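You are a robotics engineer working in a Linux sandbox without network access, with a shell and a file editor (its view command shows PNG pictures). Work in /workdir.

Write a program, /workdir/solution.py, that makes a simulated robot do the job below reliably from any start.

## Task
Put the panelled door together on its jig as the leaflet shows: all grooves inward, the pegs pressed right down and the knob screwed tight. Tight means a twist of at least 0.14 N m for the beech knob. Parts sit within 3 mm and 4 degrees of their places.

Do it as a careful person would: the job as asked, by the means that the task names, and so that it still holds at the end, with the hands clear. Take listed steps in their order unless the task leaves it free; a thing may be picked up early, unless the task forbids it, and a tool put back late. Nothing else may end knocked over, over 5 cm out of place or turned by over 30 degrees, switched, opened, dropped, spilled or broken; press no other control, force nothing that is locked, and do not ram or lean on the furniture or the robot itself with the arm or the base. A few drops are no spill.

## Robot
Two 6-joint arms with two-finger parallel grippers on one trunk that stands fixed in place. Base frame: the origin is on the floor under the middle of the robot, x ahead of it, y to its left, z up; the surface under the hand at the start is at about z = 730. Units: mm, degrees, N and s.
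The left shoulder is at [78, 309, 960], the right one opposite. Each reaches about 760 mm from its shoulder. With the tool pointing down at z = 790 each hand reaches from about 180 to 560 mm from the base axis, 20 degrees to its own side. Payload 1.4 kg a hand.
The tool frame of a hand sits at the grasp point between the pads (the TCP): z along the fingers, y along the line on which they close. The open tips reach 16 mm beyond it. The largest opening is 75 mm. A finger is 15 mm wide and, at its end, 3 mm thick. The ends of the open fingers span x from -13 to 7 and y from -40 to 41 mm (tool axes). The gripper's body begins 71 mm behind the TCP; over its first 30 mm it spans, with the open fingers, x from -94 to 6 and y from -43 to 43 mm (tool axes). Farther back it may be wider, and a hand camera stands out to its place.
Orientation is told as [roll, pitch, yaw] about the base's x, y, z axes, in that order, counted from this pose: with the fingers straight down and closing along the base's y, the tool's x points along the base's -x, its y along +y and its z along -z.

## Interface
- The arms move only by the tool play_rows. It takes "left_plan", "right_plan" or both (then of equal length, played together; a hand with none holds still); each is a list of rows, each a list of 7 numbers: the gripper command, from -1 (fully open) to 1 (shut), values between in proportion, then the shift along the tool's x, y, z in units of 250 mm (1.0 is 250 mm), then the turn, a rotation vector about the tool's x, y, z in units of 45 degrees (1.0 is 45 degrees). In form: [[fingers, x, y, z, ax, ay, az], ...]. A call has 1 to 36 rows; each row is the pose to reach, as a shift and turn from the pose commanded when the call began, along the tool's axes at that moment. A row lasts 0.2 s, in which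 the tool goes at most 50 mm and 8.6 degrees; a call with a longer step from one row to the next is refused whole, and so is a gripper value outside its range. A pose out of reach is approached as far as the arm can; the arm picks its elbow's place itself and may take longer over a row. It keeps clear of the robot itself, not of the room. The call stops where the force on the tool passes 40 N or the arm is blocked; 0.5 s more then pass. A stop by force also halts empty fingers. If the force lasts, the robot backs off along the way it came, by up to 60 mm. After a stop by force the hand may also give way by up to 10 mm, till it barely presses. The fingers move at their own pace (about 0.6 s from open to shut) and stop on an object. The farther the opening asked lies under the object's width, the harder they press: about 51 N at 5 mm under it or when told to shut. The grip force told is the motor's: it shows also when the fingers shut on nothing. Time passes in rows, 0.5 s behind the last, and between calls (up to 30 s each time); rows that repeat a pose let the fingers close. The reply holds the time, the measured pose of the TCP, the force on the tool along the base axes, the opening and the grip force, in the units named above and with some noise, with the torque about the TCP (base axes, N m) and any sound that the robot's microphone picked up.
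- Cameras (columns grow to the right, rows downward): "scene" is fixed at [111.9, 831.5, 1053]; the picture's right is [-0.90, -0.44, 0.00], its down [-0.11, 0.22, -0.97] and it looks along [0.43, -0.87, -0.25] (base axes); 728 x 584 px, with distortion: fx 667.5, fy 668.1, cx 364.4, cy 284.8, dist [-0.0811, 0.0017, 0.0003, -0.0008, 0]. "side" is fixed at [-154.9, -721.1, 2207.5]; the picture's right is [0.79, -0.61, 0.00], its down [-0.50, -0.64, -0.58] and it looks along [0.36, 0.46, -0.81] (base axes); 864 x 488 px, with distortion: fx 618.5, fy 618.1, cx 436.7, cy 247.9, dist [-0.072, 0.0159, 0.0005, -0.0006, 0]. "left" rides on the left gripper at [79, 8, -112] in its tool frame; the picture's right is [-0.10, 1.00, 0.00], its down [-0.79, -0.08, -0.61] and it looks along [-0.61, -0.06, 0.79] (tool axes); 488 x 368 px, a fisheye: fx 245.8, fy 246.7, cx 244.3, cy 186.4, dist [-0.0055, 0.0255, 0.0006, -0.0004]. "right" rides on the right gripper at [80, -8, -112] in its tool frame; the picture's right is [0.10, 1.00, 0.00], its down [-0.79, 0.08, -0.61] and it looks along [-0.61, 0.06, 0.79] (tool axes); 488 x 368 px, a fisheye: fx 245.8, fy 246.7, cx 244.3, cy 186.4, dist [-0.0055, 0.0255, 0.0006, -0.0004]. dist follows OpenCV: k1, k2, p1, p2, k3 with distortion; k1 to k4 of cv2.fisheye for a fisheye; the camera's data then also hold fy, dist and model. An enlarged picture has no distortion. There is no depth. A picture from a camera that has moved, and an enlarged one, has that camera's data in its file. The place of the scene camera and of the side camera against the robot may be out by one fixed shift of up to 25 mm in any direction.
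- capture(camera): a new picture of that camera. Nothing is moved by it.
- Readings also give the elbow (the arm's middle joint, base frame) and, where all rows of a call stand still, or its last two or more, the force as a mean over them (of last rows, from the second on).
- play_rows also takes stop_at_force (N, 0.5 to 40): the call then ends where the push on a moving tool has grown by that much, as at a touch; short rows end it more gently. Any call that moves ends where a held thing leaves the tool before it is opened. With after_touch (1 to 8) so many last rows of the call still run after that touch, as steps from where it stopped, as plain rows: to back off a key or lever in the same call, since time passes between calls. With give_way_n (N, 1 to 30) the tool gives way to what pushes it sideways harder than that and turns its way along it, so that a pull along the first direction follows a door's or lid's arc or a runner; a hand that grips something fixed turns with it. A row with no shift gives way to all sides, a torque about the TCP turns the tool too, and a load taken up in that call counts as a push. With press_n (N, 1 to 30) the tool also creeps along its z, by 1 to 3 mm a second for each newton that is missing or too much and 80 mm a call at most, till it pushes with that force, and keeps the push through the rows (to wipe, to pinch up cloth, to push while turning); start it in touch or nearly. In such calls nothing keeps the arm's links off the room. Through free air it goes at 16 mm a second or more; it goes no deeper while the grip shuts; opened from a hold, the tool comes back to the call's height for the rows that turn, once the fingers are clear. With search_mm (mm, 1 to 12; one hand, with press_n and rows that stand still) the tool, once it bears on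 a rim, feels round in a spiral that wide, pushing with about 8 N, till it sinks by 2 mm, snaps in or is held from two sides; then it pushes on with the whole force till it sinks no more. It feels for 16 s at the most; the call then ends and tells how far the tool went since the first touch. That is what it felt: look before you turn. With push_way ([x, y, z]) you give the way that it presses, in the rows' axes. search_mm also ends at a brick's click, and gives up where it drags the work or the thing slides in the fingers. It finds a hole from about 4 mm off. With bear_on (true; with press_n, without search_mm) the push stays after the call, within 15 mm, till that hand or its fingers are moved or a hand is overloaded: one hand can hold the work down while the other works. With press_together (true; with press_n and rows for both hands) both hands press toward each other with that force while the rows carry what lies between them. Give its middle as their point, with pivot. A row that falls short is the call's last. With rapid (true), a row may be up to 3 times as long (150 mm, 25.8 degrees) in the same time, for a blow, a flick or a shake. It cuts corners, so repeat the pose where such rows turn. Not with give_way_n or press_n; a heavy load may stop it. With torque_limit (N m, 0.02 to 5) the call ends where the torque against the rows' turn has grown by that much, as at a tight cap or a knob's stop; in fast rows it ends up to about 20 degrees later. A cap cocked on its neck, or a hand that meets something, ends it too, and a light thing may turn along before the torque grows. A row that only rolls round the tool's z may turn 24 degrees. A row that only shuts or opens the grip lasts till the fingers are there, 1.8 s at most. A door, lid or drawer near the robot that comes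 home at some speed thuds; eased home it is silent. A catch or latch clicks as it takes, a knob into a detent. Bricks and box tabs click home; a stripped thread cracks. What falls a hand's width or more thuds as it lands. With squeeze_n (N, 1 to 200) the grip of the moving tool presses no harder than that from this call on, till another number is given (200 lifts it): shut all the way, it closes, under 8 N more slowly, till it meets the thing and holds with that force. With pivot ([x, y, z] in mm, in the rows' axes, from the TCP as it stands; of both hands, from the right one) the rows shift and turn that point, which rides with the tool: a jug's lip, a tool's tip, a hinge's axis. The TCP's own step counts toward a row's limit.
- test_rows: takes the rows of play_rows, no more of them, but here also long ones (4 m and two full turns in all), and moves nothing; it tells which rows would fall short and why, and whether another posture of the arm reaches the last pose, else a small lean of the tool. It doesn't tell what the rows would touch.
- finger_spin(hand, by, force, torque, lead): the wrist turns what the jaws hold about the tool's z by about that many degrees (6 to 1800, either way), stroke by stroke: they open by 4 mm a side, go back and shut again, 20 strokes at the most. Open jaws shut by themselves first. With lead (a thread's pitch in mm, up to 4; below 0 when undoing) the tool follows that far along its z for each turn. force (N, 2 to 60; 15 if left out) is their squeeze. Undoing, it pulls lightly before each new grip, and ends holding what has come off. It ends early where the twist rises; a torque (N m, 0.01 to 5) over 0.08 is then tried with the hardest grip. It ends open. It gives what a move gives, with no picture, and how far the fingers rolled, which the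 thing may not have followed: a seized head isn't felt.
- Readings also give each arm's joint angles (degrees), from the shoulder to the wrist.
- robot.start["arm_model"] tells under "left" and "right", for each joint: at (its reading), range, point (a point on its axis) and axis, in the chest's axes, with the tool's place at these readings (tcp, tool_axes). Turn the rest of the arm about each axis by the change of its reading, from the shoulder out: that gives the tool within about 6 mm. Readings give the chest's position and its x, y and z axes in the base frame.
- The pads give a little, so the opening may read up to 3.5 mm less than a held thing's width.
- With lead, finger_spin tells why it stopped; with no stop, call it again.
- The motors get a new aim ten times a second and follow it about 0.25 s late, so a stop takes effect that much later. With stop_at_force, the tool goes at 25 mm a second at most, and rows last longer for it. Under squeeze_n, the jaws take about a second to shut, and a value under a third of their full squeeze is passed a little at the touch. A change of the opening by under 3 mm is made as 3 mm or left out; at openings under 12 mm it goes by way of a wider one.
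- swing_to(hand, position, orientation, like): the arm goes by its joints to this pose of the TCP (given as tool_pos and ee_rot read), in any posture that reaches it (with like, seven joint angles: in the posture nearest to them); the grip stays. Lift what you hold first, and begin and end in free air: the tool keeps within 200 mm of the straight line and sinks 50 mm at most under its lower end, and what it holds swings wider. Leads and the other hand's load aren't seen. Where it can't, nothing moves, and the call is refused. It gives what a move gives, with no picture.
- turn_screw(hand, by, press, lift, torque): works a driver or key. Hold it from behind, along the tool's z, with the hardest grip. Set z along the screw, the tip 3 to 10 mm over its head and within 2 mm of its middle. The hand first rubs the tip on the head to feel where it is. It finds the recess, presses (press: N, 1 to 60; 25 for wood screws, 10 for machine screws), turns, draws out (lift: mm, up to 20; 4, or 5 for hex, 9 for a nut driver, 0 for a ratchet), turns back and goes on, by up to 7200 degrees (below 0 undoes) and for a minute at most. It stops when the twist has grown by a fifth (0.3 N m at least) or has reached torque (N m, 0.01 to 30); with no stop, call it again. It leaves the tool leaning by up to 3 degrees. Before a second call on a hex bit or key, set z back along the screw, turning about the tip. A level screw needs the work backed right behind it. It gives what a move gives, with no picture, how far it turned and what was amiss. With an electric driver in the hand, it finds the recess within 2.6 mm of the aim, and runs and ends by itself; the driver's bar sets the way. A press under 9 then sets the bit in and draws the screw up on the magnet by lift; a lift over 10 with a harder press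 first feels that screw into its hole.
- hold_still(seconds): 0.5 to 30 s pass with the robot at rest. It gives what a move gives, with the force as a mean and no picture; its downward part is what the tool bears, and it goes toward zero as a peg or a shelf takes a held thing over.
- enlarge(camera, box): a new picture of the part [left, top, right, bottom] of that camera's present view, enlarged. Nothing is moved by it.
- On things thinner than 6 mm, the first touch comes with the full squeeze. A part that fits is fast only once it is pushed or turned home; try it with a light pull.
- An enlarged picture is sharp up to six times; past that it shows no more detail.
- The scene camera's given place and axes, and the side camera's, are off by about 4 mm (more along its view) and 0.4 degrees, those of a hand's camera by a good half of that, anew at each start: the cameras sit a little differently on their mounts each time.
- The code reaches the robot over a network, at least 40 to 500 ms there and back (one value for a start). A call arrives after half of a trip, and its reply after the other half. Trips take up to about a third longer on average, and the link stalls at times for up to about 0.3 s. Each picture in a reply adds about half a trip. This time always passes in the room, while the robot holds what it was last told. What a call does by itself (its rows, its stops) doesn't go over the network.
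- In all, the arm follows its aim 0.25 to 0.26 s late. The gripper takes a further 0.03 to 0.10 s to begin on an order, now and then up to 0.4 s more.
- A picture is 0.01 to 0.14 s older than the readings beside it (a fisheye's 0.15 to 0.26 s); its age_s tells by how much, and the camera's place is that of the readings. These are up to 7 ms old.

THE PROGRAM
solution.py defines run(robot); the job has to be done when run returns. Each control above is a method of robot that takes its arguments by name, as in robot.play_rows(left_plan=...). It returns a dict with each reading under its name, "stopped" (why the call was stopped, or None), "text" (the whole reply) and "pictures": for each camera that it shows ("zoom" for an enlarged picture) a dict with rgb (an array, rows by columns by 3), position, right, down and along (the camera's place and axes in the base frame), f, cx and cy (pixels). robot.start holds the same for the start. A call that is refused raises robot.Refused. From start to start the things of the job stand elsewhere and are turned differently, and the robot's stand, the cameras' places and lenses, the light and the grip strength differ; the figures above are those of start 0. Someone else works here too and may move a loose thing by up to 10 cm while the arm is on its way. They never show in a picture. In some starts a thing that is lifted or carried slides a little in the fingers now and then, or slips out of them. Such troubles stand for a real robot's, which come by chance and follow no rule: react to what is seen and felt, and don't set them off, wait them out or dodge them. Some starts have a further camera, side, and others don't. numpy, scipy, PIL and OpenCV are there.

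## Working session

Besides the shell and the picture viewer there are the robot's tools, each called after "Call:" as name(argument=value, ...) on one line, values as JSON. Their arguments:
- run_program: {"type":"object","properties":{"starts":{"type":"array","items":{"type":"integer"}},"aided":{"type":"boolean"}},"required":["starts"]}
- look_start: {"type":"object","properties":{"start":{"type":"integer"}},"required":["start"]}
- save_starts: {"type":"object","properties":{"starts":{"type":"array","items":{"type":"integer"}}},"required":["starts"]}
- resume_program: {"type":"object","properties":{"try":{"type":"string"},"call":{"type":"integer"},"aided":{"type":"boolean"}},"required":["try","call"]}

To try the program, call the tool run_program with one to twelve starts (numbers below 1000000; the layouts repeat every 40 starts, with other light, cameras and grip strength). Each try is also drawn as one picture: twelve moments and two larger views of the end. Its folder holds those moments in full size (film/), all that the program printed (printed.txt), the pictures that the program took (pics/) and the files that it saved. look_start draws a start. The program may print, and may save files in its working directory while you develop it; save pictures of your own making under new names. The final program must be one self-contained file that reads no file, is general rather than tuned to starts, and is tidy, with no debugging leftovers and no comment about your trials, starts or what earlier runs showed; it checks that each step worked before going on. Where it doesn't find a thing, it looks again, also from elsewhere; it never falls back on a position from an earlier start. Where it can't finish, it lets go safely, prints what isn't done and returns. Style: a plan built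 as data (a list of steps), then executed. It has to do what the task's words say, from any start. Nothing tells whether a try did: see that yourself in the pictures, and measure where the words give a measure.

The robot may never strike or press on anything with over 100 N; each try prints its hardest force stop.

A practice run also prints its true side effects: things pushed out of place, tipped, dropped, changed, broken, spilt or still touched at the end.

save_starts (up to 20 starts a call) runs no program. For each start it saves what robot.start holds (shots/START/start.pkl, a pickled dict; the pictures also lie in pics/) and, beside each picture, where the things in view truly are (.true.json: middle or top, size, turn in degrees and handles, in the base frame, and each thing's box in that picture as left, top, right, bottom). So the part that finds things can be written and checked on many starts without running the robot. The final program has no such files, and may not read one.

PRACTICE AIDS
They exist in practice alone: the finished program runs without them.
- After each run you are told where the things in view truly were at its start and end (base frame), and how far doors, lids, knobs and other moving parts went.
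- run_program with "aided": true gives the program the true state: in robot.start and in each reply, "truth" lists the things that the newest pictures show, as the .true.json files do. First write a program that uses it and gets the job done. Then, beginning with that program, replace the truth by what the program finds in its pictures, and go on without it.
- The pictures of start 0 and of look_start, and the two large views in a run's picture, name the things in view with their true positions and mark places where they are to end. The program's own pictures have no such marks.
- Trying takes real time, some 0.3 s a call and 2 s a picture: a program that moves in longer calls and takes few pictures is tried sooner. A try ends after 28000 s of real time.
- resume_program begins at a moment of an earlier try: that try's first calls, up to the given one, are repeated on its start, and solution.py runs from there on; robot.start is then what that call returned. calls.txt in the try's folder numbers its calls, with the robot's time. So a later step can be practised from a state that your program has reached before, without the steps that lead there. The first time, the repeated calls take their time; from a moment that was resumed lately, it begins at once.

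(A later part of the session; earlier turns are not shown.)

View /tmp/s.png

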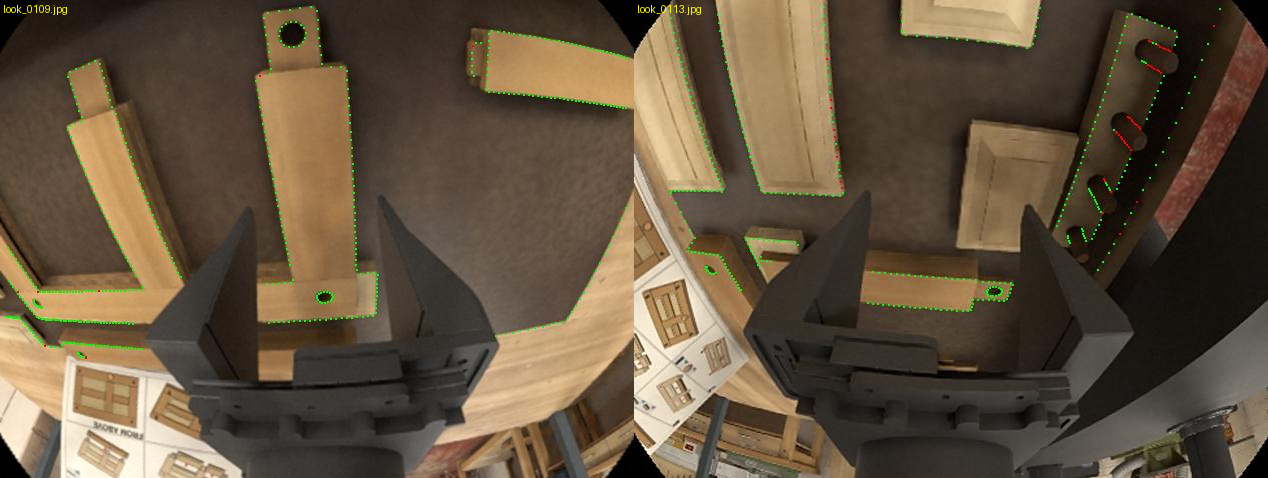

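```bash
cd /workdir; cat dev/src/6_grasp.py
```

```text
# ------------------------------------------------------------------ choosing a grasp

PAD = np.array([1.0, 0.0, 9.0])    # the middle of the pads' contact with a part, in the tool frame
# Things that are held by a round part: its diameter, and the fingertips' height over the thing's bottom.
ROUND_GRIPS = {"peg": (10, 21), "knob": (30, 13), "knob stile": (6, 21.5), "fallen peg": (10, 1.3)}
# How far a held thing may slip between two looks: along, across and up between the pads, and turning about these axes.
SLIP_FLAT, SLIP_ROUND = (1.0, 0.1, 0.6, 0.3, 1.5, 0.2), (0.3, 0.1, 0.6, 0.3, 1.2, 1.0)
PRESSES = (8, 14, 20, 25, 30, 35)    # N on a peg
FIRM_STROKE = 30
TILTS = (0, -8, 8, -16, 16, -24, 24, -32, -40)
RIGHTING_TILT = 28    # a thing that is taken with the hand so tilted can be stood up


def lowest_tip(T, gap):
    return min(apply(T, finger_corners(gap, sign).reshape(-1, 3))[:, 2].min() for sign in (-1, 1))


def cheapest(options, size=2):
    """The tuple with the lowest cost at its head."""
    return min(options, key=lambda option: option[0], default=(math.inf,) + (None,) * (size - 1))


def crowding(room):
    """The cost of having only so many mm of room around the hand."""
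    return max(0, 7 - room) / 3 + max(0, 3.5 - room) if room > 1 else math.inf


class Grasp:
    """One way for an arm to hold a thing: fingers across its width, so far along it, the hand tilted along it."""

    def __init__(self, arm, thing, flip, offset, tilt):
        self.arm, self.thing, self.offset, self.tilt, self.round = arm, thing, offset, tilt, thing.kind in ROUND_GRIPS
        rolled = min(16 * abs(thing.pose()[2, 1]), 3.5 if "panel" in thing.kind else 5)    # the lower finger has to clear the board
        self.width, level = ROUND_GRIPS.get(thing.kind, (thing.shape.width, 3.5 + rolled))
        if isinstance(thing.shape, Rolled):
            level = thing.shape.height - 11
        elif thing.shape.fallen and thing.pose()[2, 3] > 12:    # on the door, the fingers have to clear its frame
            level = np.clip(21.5 - thing.pose()[2, 3], level, 3.5)
        self.gap, self.rise = min(75.0, self.width + 20), thing.shape.height + 12 - level
        G = flat(offset, 0, flip) @ pose(turn=(0, tilt, 0)) @ TOOL_DOWN @ pose(-PAD)
        self.hold = moved(G, z=level - lowest_tip(G, 0))
        self.awkward = (tilt / 14) ** 2 + (0 if self.round else (offset / (0.2 * thing.shape.length)) ** 2)
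        if thing.kind == "peg":    # the camera would see the hole at a grazing angle
            self.awkward += (max(0, -tilt - 12) / 4) ** 2
        if thing.kind == "knob stile":    # its weight would swivel it between the pads
            self.awkward += 2 * abs(math.cos(flip * RAD))
        self.squeeze = 200 if self.width <= 10 else 40
        pads = flat(offset, 0, flip, apply(self.hold, PAD)[2])
        self.slip = np.linalg.solve(adjoint(np.eye(4)), adjoint(pads)) * (SLIP_ROUND if self.round else SLIP_FLAT)

    @staticmethod
    def options(arms, thing):
        shape = thing.shape
        flips, offsets, tilts = range(0, shape.period, 180), [k * shape.length / 10 for k in (0, -1, 1, -2, 2)], TILTS
        if thing.kind == "fallen peg":
            flips, offsets, tilts = (0, 180), [shape.length / 4], TILTS + (RIGHTING_TILT,)
        elif thing.kind in ROUND_GRIPS:
            flips, offsets = range(0, shape.period, 15), [0 if shape.round else STUD]
        return [Grasp(arm, thing, *choice) for arm in arms for choice in itertools.product(flips, offsets, tilts)]

    def tool(self, T):
        """The tool's pose for the thing at T."""
        return T @ self.hold

    def strain(self, stations, things, gap):
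        """The cost of having the thing at these poses, and those poses, turned as suits best if the thing allows."""
        shape, best = self.thing.shape, (math.inf, None)
        turned = [[T @ flat(0, 0, turn) for T in stations] for turn in range(0, 360, shape.period)]
        for cost, poses in sorted(((max(self.arm.stretch(self.tool(T)) for T in poses), poses) for poses in turned), key=lambda o: o[0]):
            if cost < best[0]:
                room = min(self.arm.clearance(self.tool(T), gap, things) for T in poses)
                cost += 6 * any(self.arm.hidden(self.tool(T), T[:3, 3]) for T in poses)
                best = cheapest([best, (cost + crowding(room), poses)])
        return best

    def pick_cost(self, T, things):
        """The cost of taking the thing where it lies at T, its pose for that, and the gap of the fingers.

        In a tight place they open less, and at last their tips wedge in beside it.
        """
        for extra, gap, wedge in ((0, self.gap, 0), (4, self.width + 12, 0), (9, self.width + 6, 6)):
            cost, poses = self.strain([T], things, gap - wedge)
            if poses:
                return self.awkward + extra + cost + 3 * self.thing.misses.count((self.arm, self.tilt)), poses[0], gap
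        return math.inf, None, None

    def work_cost(self, stations, things):
        if self.thing.kind == "knob" and self.tilt:
            return math.inf, None
        cost, poses = self.strain(stations, things, self.width + 5)
        return self.awkward + cost, poses


def free_places(arm, thing, things):
    """Poses on the board where the thing could lie with room around it."""
    outline = thing.shape.edges[::3]
    for x, y in itertools.product(range(-150, 151, 30), range(-330, 331, 55)):
        for yaw in range(0, thing.shape.period, 45):
            points = apply(flat(x, y, yaw), outline)
            if (np.abs(points[:, :2]) < (171, 395)).all() and arm.room(points, np.zeros(len(points)), things) > 14:
                yield flat(x, y, yaw)


def in_the_way(thing, T):
    """Whether a thing lying at T reaches into the area in which the door is put together."""
    x, y, _ = apply(T, thing.shape.edges).T
    return ((x < 90) & (np.abs(y) < 174)).any()


def plan_grasp(arms, thing, stations):
    """The best grasp of the thing on its way to the stations: cost, grasp, and the place for a regrasp or None."""
    things = arms[0].obstacles(thing)
    grasps = Grasp.options(arms, thing)
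    picks = [(g.pick_cost(thing.T, things)[0], g) for g in grasps]
    works = [(g.work_cost(stations, things)[0], g) for g in grasps]
    best = cheapest([(pick + work, g, None) for (pick, g), (work, _) in zip(picks, works) if pick < 20], 3)
    if best[0] > (19 if thing.kind == "peg" else 9):
        picks, works = ([o for arm in arms for o in sorted((o for o in options if o[1].arm is arm and o[0] < math.inf), key=lambda o: o[0])[:6]]
                        for options in (picks, works))
        for T in free_places(arms[0], thing, things):
            cost = 7 + (np.linalg.norm(T[:2, 3] - thing.T[:2, 3]) + np.linalg.norm(T[:2, 3] - stations[0][:2, 3])) / 300
            if cost + cheapest(picks)[0] + cheapest(works)[0] < best[0]:
                down, grasp = cheapest([(c + g.strain([T], things, g.gap)[0], g) for c, g in picks if cost + c + cheapest(works)[0] < best[0]])
                up = [c + g.awkward + g.strain([T], things, g.gap)[0] for c, g in works if cost + down + c < best[0]]
                best = cheapest([best, (cost + down + min(up, default=math.inf), grasp, T)])
    return best


def plan_righting(arms, thing):
    """Where to let go of a fallen thing: at a free place, and so that it drops the right way up."""
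    shape, things, options = thing.shape, arms[0].obstacles(thing), []
    upright = Thing("knob" if shape.round else thing.kind.removeprefix("fallen "), None)    # for the room that it needs
    places = [T for T in free_places(arms[0], upright, things) if abs(T[0, 3]) < 125]
    for arm in arms:
        grasp, best = Grasp(arm, thing, 0, *((shape.length / 4, RIGHTING_TILT) if shape.round else (0, 0))), (math.inf, None)
        for place, yaw in itertools.product(places, range(0, 360, upright.shape.period)):
            T, cost = place @ flat(0, 0, yaw) @ shape.righted, math.dist(place[:2, 3], thing.T[:2, 3]) / 200
            if cost + arm.stretch(grasp.tool(T)) < best[0]:
                best = cheapest([best, (cost + grasp.strain([T], things, grasp.gap)[0], T)])
        if best[1] is not None:
            options.append((plan_grasp(arms, thing, [best[1]])[0], best[1]))
    if not options:
        raise Trouble(f"no hand can right the {thing.kind}")
    return cheapest(options)[1]


def plan_push(arms, thing, point, way):
    """The best way to push a thing with shut fingers, by way along the line through point: cost, arm, the tool's pose at first touch."""
    things, (points, _), options = arms[0].obstacles(thing), hand_points(0), []
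    line = flat(*point, math.degrees(math.atan2(way[1], way[0])))
    along, outline = line[:2, 0], apply(inv(line) @ thing.T, thing.shape.edges)
    behind = outline[np.abs(outline[:, 1]) < 12, 0].min() - 30
    for level, yaw, lean, tilt, arm in itertools.product((4, 14, 23), (-90, 90, 0, 180), (0, -10, 10, -20, 20, -38, 38), TILTS, arms):
        cost = (tilt / 14) ** 2 + (lean / 8) ** 2 + level / 8 + (yaw % 180 == 0)
        if cost < cheapest(options)[0]:
            T = flat(0, 0, yaw) @ pose(turn=(lean, 0, 0)) @ pose(turn=(0, tilt, 0)) @ TOOL_DOWN
            T = line @ moved(T, behind, -apply(T, (2.5, 0, 13))[1], level - lowest_tip(T, 0))
            if arm.reach(moved(T, *(25 * along + way))) is None:
                continue
            for _ in range(7):
                apart = distances(thing.shape, thing.T, apply(T, points)).min()
                T = moved(T, *(apart * along))
            path = [moved(T, *shift) for shift in (-7 * along, way / 2, way + 4 * along)]
            cost += max(map(arm.stretch, path)) + 3 * arm.hidden(T, thing.T[:3, 3]) if apart < 0.5 else math.inf
            room = min(arm.clearance(U, 0, things) for U in path) if cost < cheapest(options)[0] else 0
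            options.append((cost + crowding(room), arm, T))
    return cheapest([option for option in options if option[0] < math.inf], 3)


def plan_press(arms, peg):
    """The best way to press on the top of a peg with shut fingertips: cost, arm and the tool's pose."""
    things, options = arms[0].obstacles(peg), []
    for tilt, yaw, arm in itertools.product(TILTS, range(0, 360, 15), arms):
        T = flat(0, 0, yaw) @ pose(turn=(0, tilt, 0)) @ TOOL_DOWN
        tips = apply(T, [(x, 0, TIP) for x in (0, 2.5, 5)])
        T = moved(T, *(apply(peg.T, (0, 0, 34)) - tips[np.argmin(tips[:, 2] - (0, 0.2, 0))]))
        cost = (tilt / 14) ** 2 + arm.stretch(T) + min(np.abs(inv(arm.pose()) @ T - np.eye(4))[:3].dot((60, 60, 60, 1)).max() / 30, 2)
        if cost < cheapest(options)[0]:
            q = arm.aim(T, (0, 0, -PRESSES[-1]))
            beyond = max(0, (JOINT_LIMITS[:, 0] - q).max(), (q - JOINT_LIMITS[:, 1]).max(), (10 - arm.allowance(q, 0)) / 3)
            options.append((cost + 2 * beyond + crowding(arm.clearance(T, 0, things)), arm, T))
    if cheapest(options)[0] == math.inf:
        raise Trouble("no hand can press the peg")
    return cheapest(options)


def ease_of_taking(arms, thing, T):
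    """The cost of the best grasp of a thing that lies at T, 30 at most."""
    things, best = arms[0].obstacles(thing), 30
    for grasp in sorted(Grasp.options(arms, thing), key=lambda g: g.awkward):
        if grasp.awkward < best - 1:
            best = min(best, grasp.pick_cost(T, things)[0])
    return best


def plan_shove(arms, thing):
    """The push that takes a thing to where it is easier to grip, without running into others; None if there is none."""
    solids, options, best = arms[0].world.solids(thing), [], (math.inf, None)
    for heading, length in itertools.product(range(0, 360, 90), (22, 45)):
        way = length * flat(0, 0, yaw_of(thing.T) + heading)[:2, 0]
        path = [resting(thing.shape, moved(thing.T, *(share * way)), solids) for share in (0.3, 0.6, 1, 1.15)]
        if all(-1 < T[2, 3] < thing.T[2, 3] + 2.5 for T in path) and (np.abs(path[-1][:2, 3]) < (160, 385)).all():
            ease = ease_of_taking(arms, thing, path[2])
            if ease < 25:
                options.append((ease + length / 30 + np.linalg.norm(path[2][:2, 3]) / 50, way))
    for cost, way in sorted(options, key=lambda option: option[0]):
        if cost < best[0]:
            best = cheapest([best, (cost + plan_push(arms, thing, thing.T[:2, 3], way)[0] / 2, way)])
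    return best[1]


def plan_spin(arms, knob):
    """The best way to turn the knob clockwise in strokes: cost, grasp, the yaw at which a stroke begins, and its angle.

    Last comes the yaw at which a short firm stroke begins: there the pads close along x, and can push the stile too.
    """
    things, options = arms[0].obstacles(knob), []
    for arm in arms:
        grasp = Grasp(arm, knob, 0, 0, 0)
        tools = {yaw: grasp.tool(flat(*knob.T[:2, 3], yaw, 18)) for yaw in range(0, 360, 15)}
        costs = {yaw: arm.stretch(T) if arm.clearance(T, grasp.gap, things) > 2 else math.inf for yaw, T in tools.items()}
        for first, sweep in itertools.product(tools, (150, 120, 90, 60)):
            rolls = [arm.joints_for(tools[(first - a) % 360]) for a in (0, sweep)]
            cost = max(costs[(first - a) % 360] for a in range(0, sweep + 1, 15))
            if cost < math.inf and abs(rolls[0][5] - rolls[1][5]) < sweep + 40:
                askew, firm = min((abs(wrap(first - a - FIRM_STROKE / 2 - 90, 180)), a) for a in range(0, sweep - FIRM_STROKE + 1, 15))
                options.append((cost + 300 / sweep + askew / 8, grasp, first, sweep, first - firm))
    if not options:
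        raise Trouble("no hand can turn the knob")
    return cheapest(options)
```

```bash
cd /workdir; cat /tmp/mc1.py; echo ------; cat dev/harness.py | head -120; wc -l dev/src/*.py
```

```text
import sys;sys.path.insert(0,'/workdir/dev')
from harness import *
import glob,re
rng=np.random.default_rng(int(sys.argv[2]))
run=sys.argv[1]
S=dict((int(a),int(b)) for a,b in re.findall(r'(\d+)@(\d+)',open(f'/workdir/runs/{run}/printed.txt').read()))
for step in (2,3,4,5,6,7,8,9,10,11,16):
    job=load(f'/workdir/runs/{run}/snap_{S[step]}.pkl')
    kind=PLAN[step][2].get('kind','knob')
    res=[]
    for t in [t for t in job.world.things if t.kind==kind and t.goal is None][:1]:
        T0=t.T;sol=job.arms[0].obstacles(t)
        while len(res)<10:
            a=rng.uniform(0,6.28);T=flat(*(T0[:2,3]+rng.uniform(20,100)*np.array([math.cos(a),math.sin(a)])),yaw_of(T0)+rng.uniform(-6,6))
            p=apply(T,t.shape.edges)
            d=min(distances(s,U,p).min() for s,U in sol)
            if d<6 or abs(T[0,3])>165 or abs(T[1,3])>392: continue
            t.T=T;e=ease_of_taking(job.arms,t,T)
            res.append(f'{e:.0f}' if e<20 else f'[{e:.0f} d{d:.0f} {T[0,3]:.0f},{T[1,3]:.0f} {"shove" if plan_shove(job.arms,t) is not None else "NONE"}]')
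    print(step,kind,' '.join(res),flush=True)
------
"""Development wrapper: logs calls, saves overlays and snapshots for resume_program."""
import os,sys,time,pickle,copy
os.environ.setdefault('OMP_NUM_THREADS','1')
import numpy as np
import core,dbg
from core import *
np.set_printoptions(precision=2,suppress=True,linewidth=200)
class Tap:
    def __init__(s,robot): s.r=robot;s.start=robot.start;s.Refused=robot.Refused;s.n=0;s.t=0;s.log=[];s.truth=robot.start.get('truth')
    def __getattr__(s,k):
        f=getattr(s.r,k)
        def g(**kw):
            s.n+=1;r=f(**kw);s.t=r.get('time',s.t)
            if r.get('truth'): s.truth=r['truth']
            s.log.append((s.n,k,kw,{a:b for a,b in r.items() if a!='pictures'}))
            if 'out of reach' in r.get('text',''): note('  !!',[l for l in r['text'].split('\n') if 'out of reach' in l][0][:170])
            if r.get('stopped') or r.get('heard'): (note if r.get('heard')=='snap' or 'torque_limit' in kw else say)('  !!',k,str(r.get('stopped')).split('; the comm')[0],r.get('heard'))
            return r
        return g
TAP=None
def say(*a): print(f'[{TAP.n} {TAP.t:.0f}s]',*a,flush=True)
def ab(k): return ''.join(w[0] for w in k.split())
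def fmt(T): return '(%.1f %.1f %.1f|%.1f %.1f %.1f)'%(*T[:3,3],*turn_of(T@flat(0,0,-yaw_of(T)))[:2],yaw_of(T))
def dump(job,name):
    objs=[job]+job.arms;keep=[o.robot for o in objs];rep=[(a.reply,getattr(a,'views',None)) for a in job.arms];ed=job.world.__dict__.pop('edges',None)
    for o in objs: o.robot=None
    for a in job.arms: a.reply={k:v for k,v in a.reply.items() if k!='pictures'};a.views=None
    pickle.dump(job,open(name,'wb'))
    for o,k in zip(objs,keep): o.robot=k
    for a,(r,v) in zip(job.arms,rep): a.reply,a.views=r,v
    job.world.edges=ed
def snap(job,tag=''):
    dump(job,f'snap_{TAP.n}.pkl');note('SNAP',tag)
def load(path,robot=None):
    job=pickle.load(open(path,'rb'))
    for o in [job]+job.arms: o.robot=robot
    for t in job.world.things: vars(t).pop('shape',None)
    job.world.base.shape=SHAPES["pedestal's cover"]
    class R: start=pickle.load(open('/workdir/shots/0/start.pkl','rb'))
    fresh=Job(R)
    for o,f in zip([job,job.world]+job.arms+job.world.things,[fresh,fresh.world]+fresh.arms+[fresh.world.jig]*30):
        for k,v in vars(f).items(): vars(o).setdefault(k,v)
    if job.worker not in job.arms: job.worker=job.arms[0]
    job.arms[1].other,job.arms[0].other=job.arms
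    for t in job.world.things:
        if t is not job.world.jig and hasattr(t,'misses'): t.misses=t.misses.copy()
    return job
VERBOSE=0;OVERLAY=True;LINES=[]
def note(*a):
    LINES.append(f'[{TAP.n} {TAP.t:.0f}s] '+' '.join(map(str,a)))
    if VERBOSE: print(LINES[-1],flush=True)
def say(*a):
    LINES.append(f'[{TAP.n} {TAP.t:.0f}s] '+' '.join(map(str,a)));print(LINES[-1][:130],flush=True)
_ne=core.World.normal_equations
def ne(W,arm,edges,scale): W.edges=edges;return _ne(W,arm,edges,scale)
core.World.normal_equations=ne
_take=core.World.take_in
def take_in(W,arm,views):
    T0=arm.pose();f=_take(W,arm,views);D=arm.pose()[:3,3]-T0[:3,3]
    if TAP is None: return f
    bad=' '.join(f'{ab(k.kind)}:{v.count}/{v.share:.2f}/{v.worst:.1f}' for k,v in f.items() if (v.count>15 and (v.share<.8 or v.worst<.6) or k is arm.load or k is FOCUS[0]) and k.kind!='board')
    t=arm.load or FOCUS[0]
    note(' look',arm.name[0],fmt(arm.pose()@TOOL_DOWN),'corr',D.round(1),bad,(('L' if arm.load else 'F')+fmt(t.pose())) if t else '',np.array(arm.reply[arm.name+'_ft_force']),arm.gap)
    if OVERLAY: dbg.save(dbg.overlay(W,arm,views,1.3),f'look_{TAP.n:04d}.jpg')
    return f
core.World.take_in=take_in
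FOCUS=[None]
def trace(name,show):
    f=getattr(core.Job,name)
    def g(self,*a,**k):
        note('>',name,show(*a,**k));r=f(self,*a,**k)
        if isinstance(r,bool): note('<',name,r)
        return r
    setattr(core.Job,name,g)
def _g(g,*a,**k): FOCUS[0]=g.thing;return f'{g.thing.kind} {g.arm.name} off{g.offset:.0f} tilt{g.tilt}'
for n in ('pick','put_down','feed','release'): trace(n,_g)
_tap=core.Arm.tap
def _tp(a,hi,lo):
    _tap(a,hi,lo);L=a.load.T if a.load else np.eye(4);note('  tap aim',(lo@L)[:3,3].round(1),'got',(a.pose()@L)[:3,3].round(1),a.reply[a.name+'_ft_force'])
core.Arm.tap=_tp
def _p(t,point,way): FOCUS[0]=t;return f'{t.kind} at{np.round(point,1)} by{np.round(way,1)}'
trace('push',_p)
_att=core.Job.attempt
def attempt(job,name,step,args):
    k=[p[0] for p in PLAN].index(name);dump(job,f'snap_{TAP.n}.pkl');n0=TAP.n;t0=TAP.t
    note('=====',k,name)
    _att(job,name,step,args)
    note('DONE',k,name,f'(from {n0})',fmt(FOCUS[0].pose()) if FOCUS[0] else '');SUM.append(f'{k}@{n0}');flush()
core.Job.attempt=attempt
SUM=[]
core.print=lambda *a: say(*a)
def steps(robot,run=None,n=0,first=0,last=99,tries=None):
    """Run PLAN[first:last], from the start or from a snapshot."""
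    r=tap(robot,n)
    if tries: core.TRIES=tries
    try:
        job=load(f'/workdir/runs/{run}/snap_{n}.pkl',r) if run else Job(r)
        for p in PLAN[first:last]: job.attempt(*p)
        snap(job)
        if last>=len(PLAN): job.finish()
    except (Trouble,robot.Refused) as e: say('TROUBLE',e);snap(job);job.finish()
    finally: finish()
def flush():
    pickle.dump(TAP.log,open('log.pkl','wb'));open('trace.txt','w').write('\n'.join(LINES)+'\n')
def tap(robot,n=0):
    global TAP
    TAP=Tap(robot);TAP.n=n;return TAP
T0=time.time()
def finish():
    print('real %.0f s'%(time.time()-T0),' '.join(SUM));flush()
def things(job):
    for t in job.world.things[2:]: print('  ',t.kind,'LOST' if t.lost else fmt(t.pose()))
   144 dev/src/1_geometry.py
   164 dev/src/2_shapes.py
   337 dev/src/3_vision.py
   493 dev/src/4_filter.py
   302 dev/src/5_arm.py
   232 dev/src/6_grasp.py
   665 dev/src/7_job.py
    39 dev/src/8_plan.py
  2376 total
```

```bash
cd /workdir; cat dev/src/7_job.py | head -340
```

```text
# ------------------------------------------------------------------ the job

KIT = ["knob stile", "middle rail", "end rail", "end rail", "long muntin", "short muntin",
       "long panel", "long panel", "short panel", "short panel", "knob"]
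SPIN_GRIP, LIGHT_GRIP = 15, 6
SEATED, TIGHT = 0.08, 0.24    # N m on the knob; tight is the 0.14 that is asked for, and a margin for the reading
# Ever stronger efforts to slide a part that sticks: how far the aim leads it, and by how many mm and degrees it is wagged.
WAGS = [(10, 0, 0), (12, 2, 0.5), (14, 3, 1.5), (16, 4, 2), (18, 5, 3), (22, 6, 3)]
# Where a peg or the knob is tapped down, around the seat as it was seen, till it drops in.
TAPS = 2 * [np.zeros((4, 3)), ring(1.2, 0, 6), ring(2.3, 0, 8)]
# Rounds of looks for lost parts: the spots' x and y, the camera's distance, and the hand's yaws by preference.
SEARCH = [((0,), (305, 100, -100, -305), 325, (90, -90, 0)), ((-100, 100), (330, 110, -110, -330), 290, (0, 45, -45))]
TRIES = 8


def tipped(T, lean, ahead=21.6):
    """A panel's pose T, tipped forward on its leading edge: so the hand that holds it leans away from the robot."""
    edge = pose((T[0, 3] + ahead, 0, 0))
    return edge @ pose(turn=(0, lean, 0)) @ inv(edge) @ T


def offset(thing, spot=(0, 0)):
    """How far a part's middle, or its spot so far from that along the board's axes, is from where it belongs."""
    turn = wrap(yaw_of(thing.T) - yaw_of(thing.goal), 180) * RAD
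    return thing.T[:2, 3] - thing.goal[:2, 3] + (-spot[1] * turn, spot[0] * turn)


def looks_for(thing):
    """Where to look for a lost thing, the likeliest spots first: spot, the camera's distance and the hand's yaws."""
    last = thing.T[:2, 3]
    looks = [(last, 260, (90, -90, 0)), (last, 260, (0, 45, -45))] if thing.trail else []
    for xs, ys, distance, yaws in SEARCH:
        looks += [(spot, distance, yaws) for spot in sorted(itertools.product(xs, ys), key=lambda spot: math.dist(spot, last))]
    return looks


def misplaced(thing):
    return np.linalg.norm(offset(thing)) > 3 or abs(wrap(yaw_of(thing.T) - yaw_of(thing.goal), thing.shape.period)) > 4


class Job:
    def __init__(self, robot):
        self.robot, self.world = robot, World()
        self.arms = [Arm(robot, self.world, name) for name in ("left", "right")]
        self.worker, (self.arms[1].other, self.arms[0].other) = self.arms[0], self.arms
        hinge = self.world.add_thing("hinge stile", flat(69, 0, 90), 1)
        hinge.goal, hinge.fixed = hinge.T, True
        for kind in KIT:
            self.world.add_thing(kind, flat(0, 300), 0).lost = True

    def use(self, arm):
        """Give this arm the board for itself."""
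        for other in self.arms:
            other.idle = other is not arm
            if other.idle:
                other.park()
        self.worker = arm
        return arm

    def inspect(self, point, distance, yaws=(0, 90, -90), pitch=5):
        """Look at a point with whichever hand sees it best. Tells whether one does."""
        _, T, arm = cheapest([(*arm.viewpoint(np.asarray(point, float), distance, yaws, pitch), arm) for arm in self.arms])
        if T is not None:
            self.use(arm).travel(T)
            arm.look()
        return T is not None

    def find_jig(self):
        """Guess the board's place from all the cameras; then let each hand's camera recognise the jig."""
        world = self.world
        views = {name: View(self.robot.capture(camera=name)["pictures"][name]) for name in self.robot.start["pictures"]}
        for arm in self.arms:
            views[arm.name].hide_gripper(arm.mount.T, arm.gap)
        world.find_board(views.values())
        for arm in self.arms:
            for y in (100, 0, 200, None):
                if world.first_fit(arm, arm.shoot()):
                    break
                T = None if y is None else arm.viewpoint(np.array([30, y * arm.side, 0]), 370, (0, 45, -45))[1]
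                if T is None:
                    raise Trouble("the jig was not found")
                self.use(arm).travel(T)
        for x, y in PEG_RACK:
            world.add_thing("peg", flat(x, y, 0, 2), 0.7)

    def search(self):
        """Look over the board till every part is found, beginning where a lost one was last."""
        for thing in filter(Thing.tumbled, self.world.things):
            self.search_turned(thing)
        lost = [thing for thing in self.world.things if thing.lost]
        views = []
        for spot, distance, yaws in looks_for(lost[0]) if lost else ():
            if lost and self.inspect((*spot, 10), distance, yaws):
                views += self.worker.views
                self.world.find_lost(views[-2:], len(views) > (1 if len(lost) < 3 else 4))
                lost = [thing for thing in self.world.things if thing.lost]
        if lost:
            raise Trouble("not found: " + ", ".join(thing.kind for thing in lost))

    def search_turned(self, thing):
        """Search for a peg or the knob. The looks are slanted, so that a peg differs from a hole, and each find gets more of them."""
        for spot, distance, yaws in looks_for(thing):
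            if thing.lost and self.inspect((*spot, 10), distance - 30, yaws, -12):
                first = self.worker.views
                for yaws in ((0, -45), (45, 90), (-90, -45)) if self.world.find_turned(thing, first) else ():
                    if thing.lost and self.inspect(thing.T[:3, 3], 200, yaws, -12):
                        self.world.find_turned(thing, first + self.worker.views)
        if thing.lost:
            raise Trouble(f"the {thing.kind} was not found")

    # -- taking and laying down

    def pick(self, grasp):
        """Take a thing with this grasp and lift it clear. Tells whether it is in the hand."""
        arm, thing, world = self.use(grasp.arm), grasp.thing, self.world
        _, planned, gap = grasp.pick_cost(thing.T, arm.obstacles(thing))
        turn, back = inv(thing.T) @ planned, grasp.rise * planned[:3, 2]
        arm.set_gap(gap)
        arm.travel(moved(grasp.tool(planned), *back))
        fit = arm.look()[thing]
        if thing.shape.period == 360 and not thing.lost:
            world.check_ends(thing, arm.views)
        if fit.poor and not thing.lost:
            thing.lost, thing.trail = True, [thing.T]
            thing.misses.append((arm, grasp.tilt))
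        if thing.lost or np.abs(thing.T @ turn - planned)[:2].dot((40, 40, 0, 1)).max() > 8:
            return False
        tool = grasp.tool(thing.T @ turn)
        arm.settle(tool, 1.2, lead=arm.line(arm.pose(), moved(tool, *(0.1 * back)), 6))
        arm.set_gap(0, squeeze_n=grasp.squeeze)
        if not -4.5 < arm.gap - grasp.width < 2:
            arm.set_gap(gap)
            arm.slide(moved(tool, *back))
            world.disturb(thing, 5)
            thing.misses.append((arm, grasp.tilt))
            return False
        world.attach(thing, arm, turn)
        off, across = inv(grasp.hold @ thing.T), grasp.hold[:3, 1]    # the pads centre the thing and square it
        off = pose(off[:3, 3] - across * (off[:3, 3] @ across), across * (turn_of(off) @ across))
        thing.T, arm.load, arm.grasp = inv(off @ grasp.hold), thing, grasp
        world.blur(thing.index, (0.4, 0.4, 0.3, 0.6, 0.6, 0.5))
        arm.slide(moved(tool, *back))
        return True

    def push(self, thing, point, way):
        """Push a lying thing with shut fingers along the line through point, by way or a little less. Tells whether a hand can."""
        _, arm, touch = plan_push(self.arms, thing, point, way)
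        if arm is None:
            return False
        world, was, length, along = self.world, thing.T, np.linalg.norm(way), unit(way)
        aim_is = "home" if along[0] > 0.9 or not thing.fixed else "aside"
        behind, touch = moved(touch, *(-6 * along)), moved(touch, *(arm.lag[aim_is] * along))
        self.use(arm).set_gap(0, squeeze_n=200)
        arm.travel(moved(behind, z=22))
        arm.look()
        if thing.lost or np.linalg.norm(thing.T[:2, 3] - was[:2, 3]) > 3:
            return True
        arm.settle(behind, tries=1, lead=arm.line(arm.pose(), moved(behind, z=3), 6))
        tip, gone, aim = (2.5, 0, 10), 0.0, length - 1.5
        for _ in range(6):
            T = moved(touch, *(aim * along))
            arm.play(arm.trembling(arm.line(arm.pose(), T, 2.5) + [arm.aim(T)] * 3, 1.0))
            gone = max(gone, (apply(arm.pose(), tip) - apply(touch, tip))[:2] @ along)
            if gone > length - 0.6:
                break
            aim += min(0.8 * (length - gone), 3)
        T, spot = moved(was, *(gone * along)), apply(inv(was), (*point, 0))
        if thing.fixed:
            self.stir(0.3 if aim_is == "home" else 0.4 + length / 6)
            world.found_at(thing, T, 1.5 if aim_is == "home" else 1.5 + length / 4)
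        else:
            world.found_at(thing, resting(thing.shape, T, world.solids(thing)), 5)
        back = moved(arm.pose(), *(-6 * along))
        arm.follow(arm.line(arm.pose(), back, 2) + arm.line(back, moved(back, *(-3 * along), 26), 6))
        arm.look()
        if thing.fixed:
            behind = (apply(T, spot) - apply(thing.T, spot))[:2] @ along
            arm.lag[aim_is] = np.clip(arm.lag[aim_is] + 0.7 * behind, 0 if aim_is == "home" else -3, 3)
        return True

    def check_load(self, grasp, *details):
        """Look how the thing sits in the fingers. If it doesn't fit well as it was, search wider, and from a slip in each way."""
        arm, load, world = grasp.arm, grasp.thing, self.world
        arm.views = arm.shoot(details)
        before, held = world.save(), load.T
        results = [(0, before)]
        slips = [(1.5, size * grasp.slip[:, way]) for way in (0, 4, 5, 2) for size in (3.5, -3.5)]
        for spread, slip in [(spread, np.zeros(6)) for spread in (1, 4, 8)] + slips:
            load.shift(slip)
            world.blur(load.index, grasp.slip * spread)
            fit, D = world.take_in(arm, arm.views)[load], inv(held) @ load.T
            if spread == 1 and (fit.share > 0.85 and fit.worst > 0.5 or fit.count < 25):
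                return
            if fit.share > 0.45 and (spread == 1 or fit.hits > 18):
                far = np.linalg.norm(np.linalg.solve(grasp.slip, np.r_[D[:3, 3], turn_of(D)]))
                results.append((spread / 100 + far / 100 - max(fit.share, 0.6) - fit.worst / 10, world.save()))
            world.restore(before)
            if fit.share > 0.9 and fit.worst > 0.7:
                break
        world.restore(cheapest(results)[1])

    def check_swivel(self, grasp):
        """A peg that doesn't show where it should has swivelled between the pads: try it at all angles."""
        peg, held, trials = grasp.thing, grasp.thing.T, []
        if self.world.agreement(grasp.arm.views, peg).share < 0.6:
            for angle, slid in itertools.product(range(-40, 41, 4), (-2, 0, 2)):
                peg.T = pose(PAD, (0, angle, 0)) @ pose(-PAD) @ moved(held, z=slid)
                trials.append((abs(angle) / 10 - self.world.agreement(grasp.arm.views, peg).score, peg.T))
            peg.T = cheapest(trials + [(-10, held)])[1]
            grasp.hold = inv(peg.T)

    def bring(self, grasp, T):
        """Carry the load over T, clear of the parts around it, and lower it till it is almost down. Tells whether it got there."""
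        arm, load, high, low = grasp.arm, grasp.thing, moved(T, z=15), moved(T, z=2)
        arm.travel(arm.holding(high))
        for _ in range(3):
            self.check_load(grasp)
            if np.linalg.norm((load.pose() - high)[:2, 3]) > 2:
                arm.settle(arm.holding(high), tries=1)
            arm.settle(arm.holding(low), tries=1)
            self.check_load(grasp)
            if np.linalg.norm((load.pose() - low)[:3, 3]) < 4.5:
                return True
            arm.slide(moved(arm.pose(), z=13))
        return False

    def release(self, grasp, room=20.0):
        """Let go of the load, which lies on something, draw the hand up and look at it."""
        arm, thing = grasp.arm, grasp.thing
        arm.play([arm.q - SETTLING_BIAS] * 2)
        T = thing.pose()
        arm.set_gap(min(75, grasp.width + room), squeeze_n=200)
        arm.load = None
        self.world.found_at(thing, flat(*T[:2, 3], yaw_of(T)) if T[2, 3] < 7 else resting(thing.shape, T, self.world.solids()))
        arm.slide(moved(arm.pose(), z=grasp.rise), 4)
        return arm.look()[thing]

    def put_down(self, grasp, T):
        arm = grasp.arm
        T = (grasp.strain([T], arm.obstacles(), grasp.gap)[1] or [T])[0]
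        self.bring(grasp, T)
        arm.play(arm.shaken(arm.aim(arm.holding(T), (0, 0, -2))))
        self.release(grasp)

    def take(self, thing, stations):
        """Get the thing into a hand that can bring it through the stations. Gives the grasp, and the stations turned to suit."""
        kind = thing.kind
        for _ in range(8):
            if thing.hand is not None:
                grasp = thing.hand.grasp
                cost, turned = grasp.work_cost(stations, grasp.arm.obstacles())
                if cost < math.inf:
                    return grasp, turned
                self.lay_aside(grasp)
            if thing.lost:
                self.search()
            if thing.kind != kind:
                raise Trouble(f"the {kind} does not lie as it did")
            cost, grasp, via = plan_grasp(self.arms, thing, stations)
            if cost == math.inf:
                way = plan_shove(self.arms, thing) if ease_of_taking(self.arms, thing, thing.T) > 15 else None
                if way is None or not self.push(thing, thing.T[:2, 3], way):
                    raise Trouble(f"no hand can take the {thing.kind} to its place")
            elif self.pick(grasp):
                self.check_load(grasp)
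                if via is not None:
                    self.put_down(grasp, via)
        raise Trouble(f"the {thing.kind} could not be taken")

    def spare_places(self, thing):
        """Free places outside the work area, the nearest first."""
        here = thing.pose()
        places = [T for T in free_places(self.arms[0], thing, self.arms[0].obstacles(thing)) if not in_the_way(thing, T)]
        return sorted(places, key=lambda T: np.linalg.norm(T[:2, 3] - here[:2, 3]) + abs(wrap(yaw_of(T) - yaw_of(here), 180)))

    def lay_aside(self, grasp):
        """Lay the load down at a free place, or else on what is under it."""
        thing, things = grasp.thing, grasp.arm.obstacles()
        places = (T for limit in (6, 20) for T in self.spare_places(thing) if grasp.strain([T], things, grasp.gap)[0] < limit)
        self.put_down(grasp, next(places, resting(thing.shape, thing.pose(), self.world.solids())))

    def set_right(self, thing):
        """Find a thing if it is lost, and turn it the right way up if it has fallen over."""
        for _ in range(4):
            if thing.lost:
                self.search()
            if not thing.shape.fallen:
                return
            if thing.hand is not None:
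                self.lay_aside(thing.hand.grasp)
            grasp, (T,) = self.take(thing, [plan_righting(self.arms, thing)])
            arm = grasp.arm
            arm.travel(arm.holding(moved(T, z=8)))
            arm.settle(arm.holding(moved(T, z=4)), tries=1)
            arm.slide(arm.holding(moved(T, z=-1)), 1)
            arm.load = None
            arm.set_gap(grasp.gap, squeeze_n=200)
            self.world.let_fall(thing, thing.pose())
            arm.slide(arm.pose() @ pose((0, 0, -35)), 4)
        raise Trouble(f"the {thing.kind} does not stay the right way up")

    def clear_way(self):
        """Find what is lost, right what has fallen over, and take loose parts out of the work area."""
        self.search()
        for thing in self.world.things:
            self.set_right(thing)
            if thing.kind in KIT and thing.goal is None and in_the_way(thing, thing.pose()):
                self.lay_aside(self.take(thing, self.spare_places(thing)[:1])[0])

    # -- sliding parts together

    def stir(self, mm):
        """The parts of the door may have shifted."""
        for thing in self.world.things:
            if thing.goal is not None and thing.hand is None:
                self.world.disturb(thing, mm)

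    def feed(self, grasp, start, end, beyond):
        """Slide the load along the board from start to end, wagging it where it sticks. Tells whether it got there.

        The grip is light, so the load stays flat however the soft wrist gives. The aim may lie so far beyond the end.
        """
        arm, load, hold = grasp.arm, grasp.thing, inv(grasp.thing.T)
        arm.play(arm.shaken(arm.aim(start @ hold, (0, 0, -2.5))))
        if not grasp.round:
            arm.set_gap(0, squeeze_n=LIGHT_GRIP)
        level = moved(end, start[0, 3] - end[0, 3])
        stalls, trim, origin = 0, 0.0, (level @ hold)[0, 3]

        def aim(x, lead, y=0.0, yaw=0.0):
            T = moved(level, x + 0.5 * lead, y + trim) @ flat(0, 0, yaw)
            return arm.aim(tipped(T, np.clip(tilt_of(start) - x - lead, 0, tilt_of(start))) @ hold, (0.1 * lead, 0, -2))

        while stalls < len(WAGS):
            (lead, sway, turn), was, x = WAGS[stalls], load.pose()[0, 3], arm.pose()[0, 3] - origin
            lead = min(lead + 12 * (x > 15 and not stalls), end[0, 3] + beyond + 2 * stalls - was)
            phases = np.arange(16 if stalls else 6 + lead // 3) * math.pi / 4
            rows = [aim(x, lead * min(1, (k + 1) / (3 + lead / 4)), sway * math.sin(a), -turn * math.cos(a)) for k, a in enumerate(phases)]
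            arm.play(arm.trembling(rows + [aim(x, lead)]))
```

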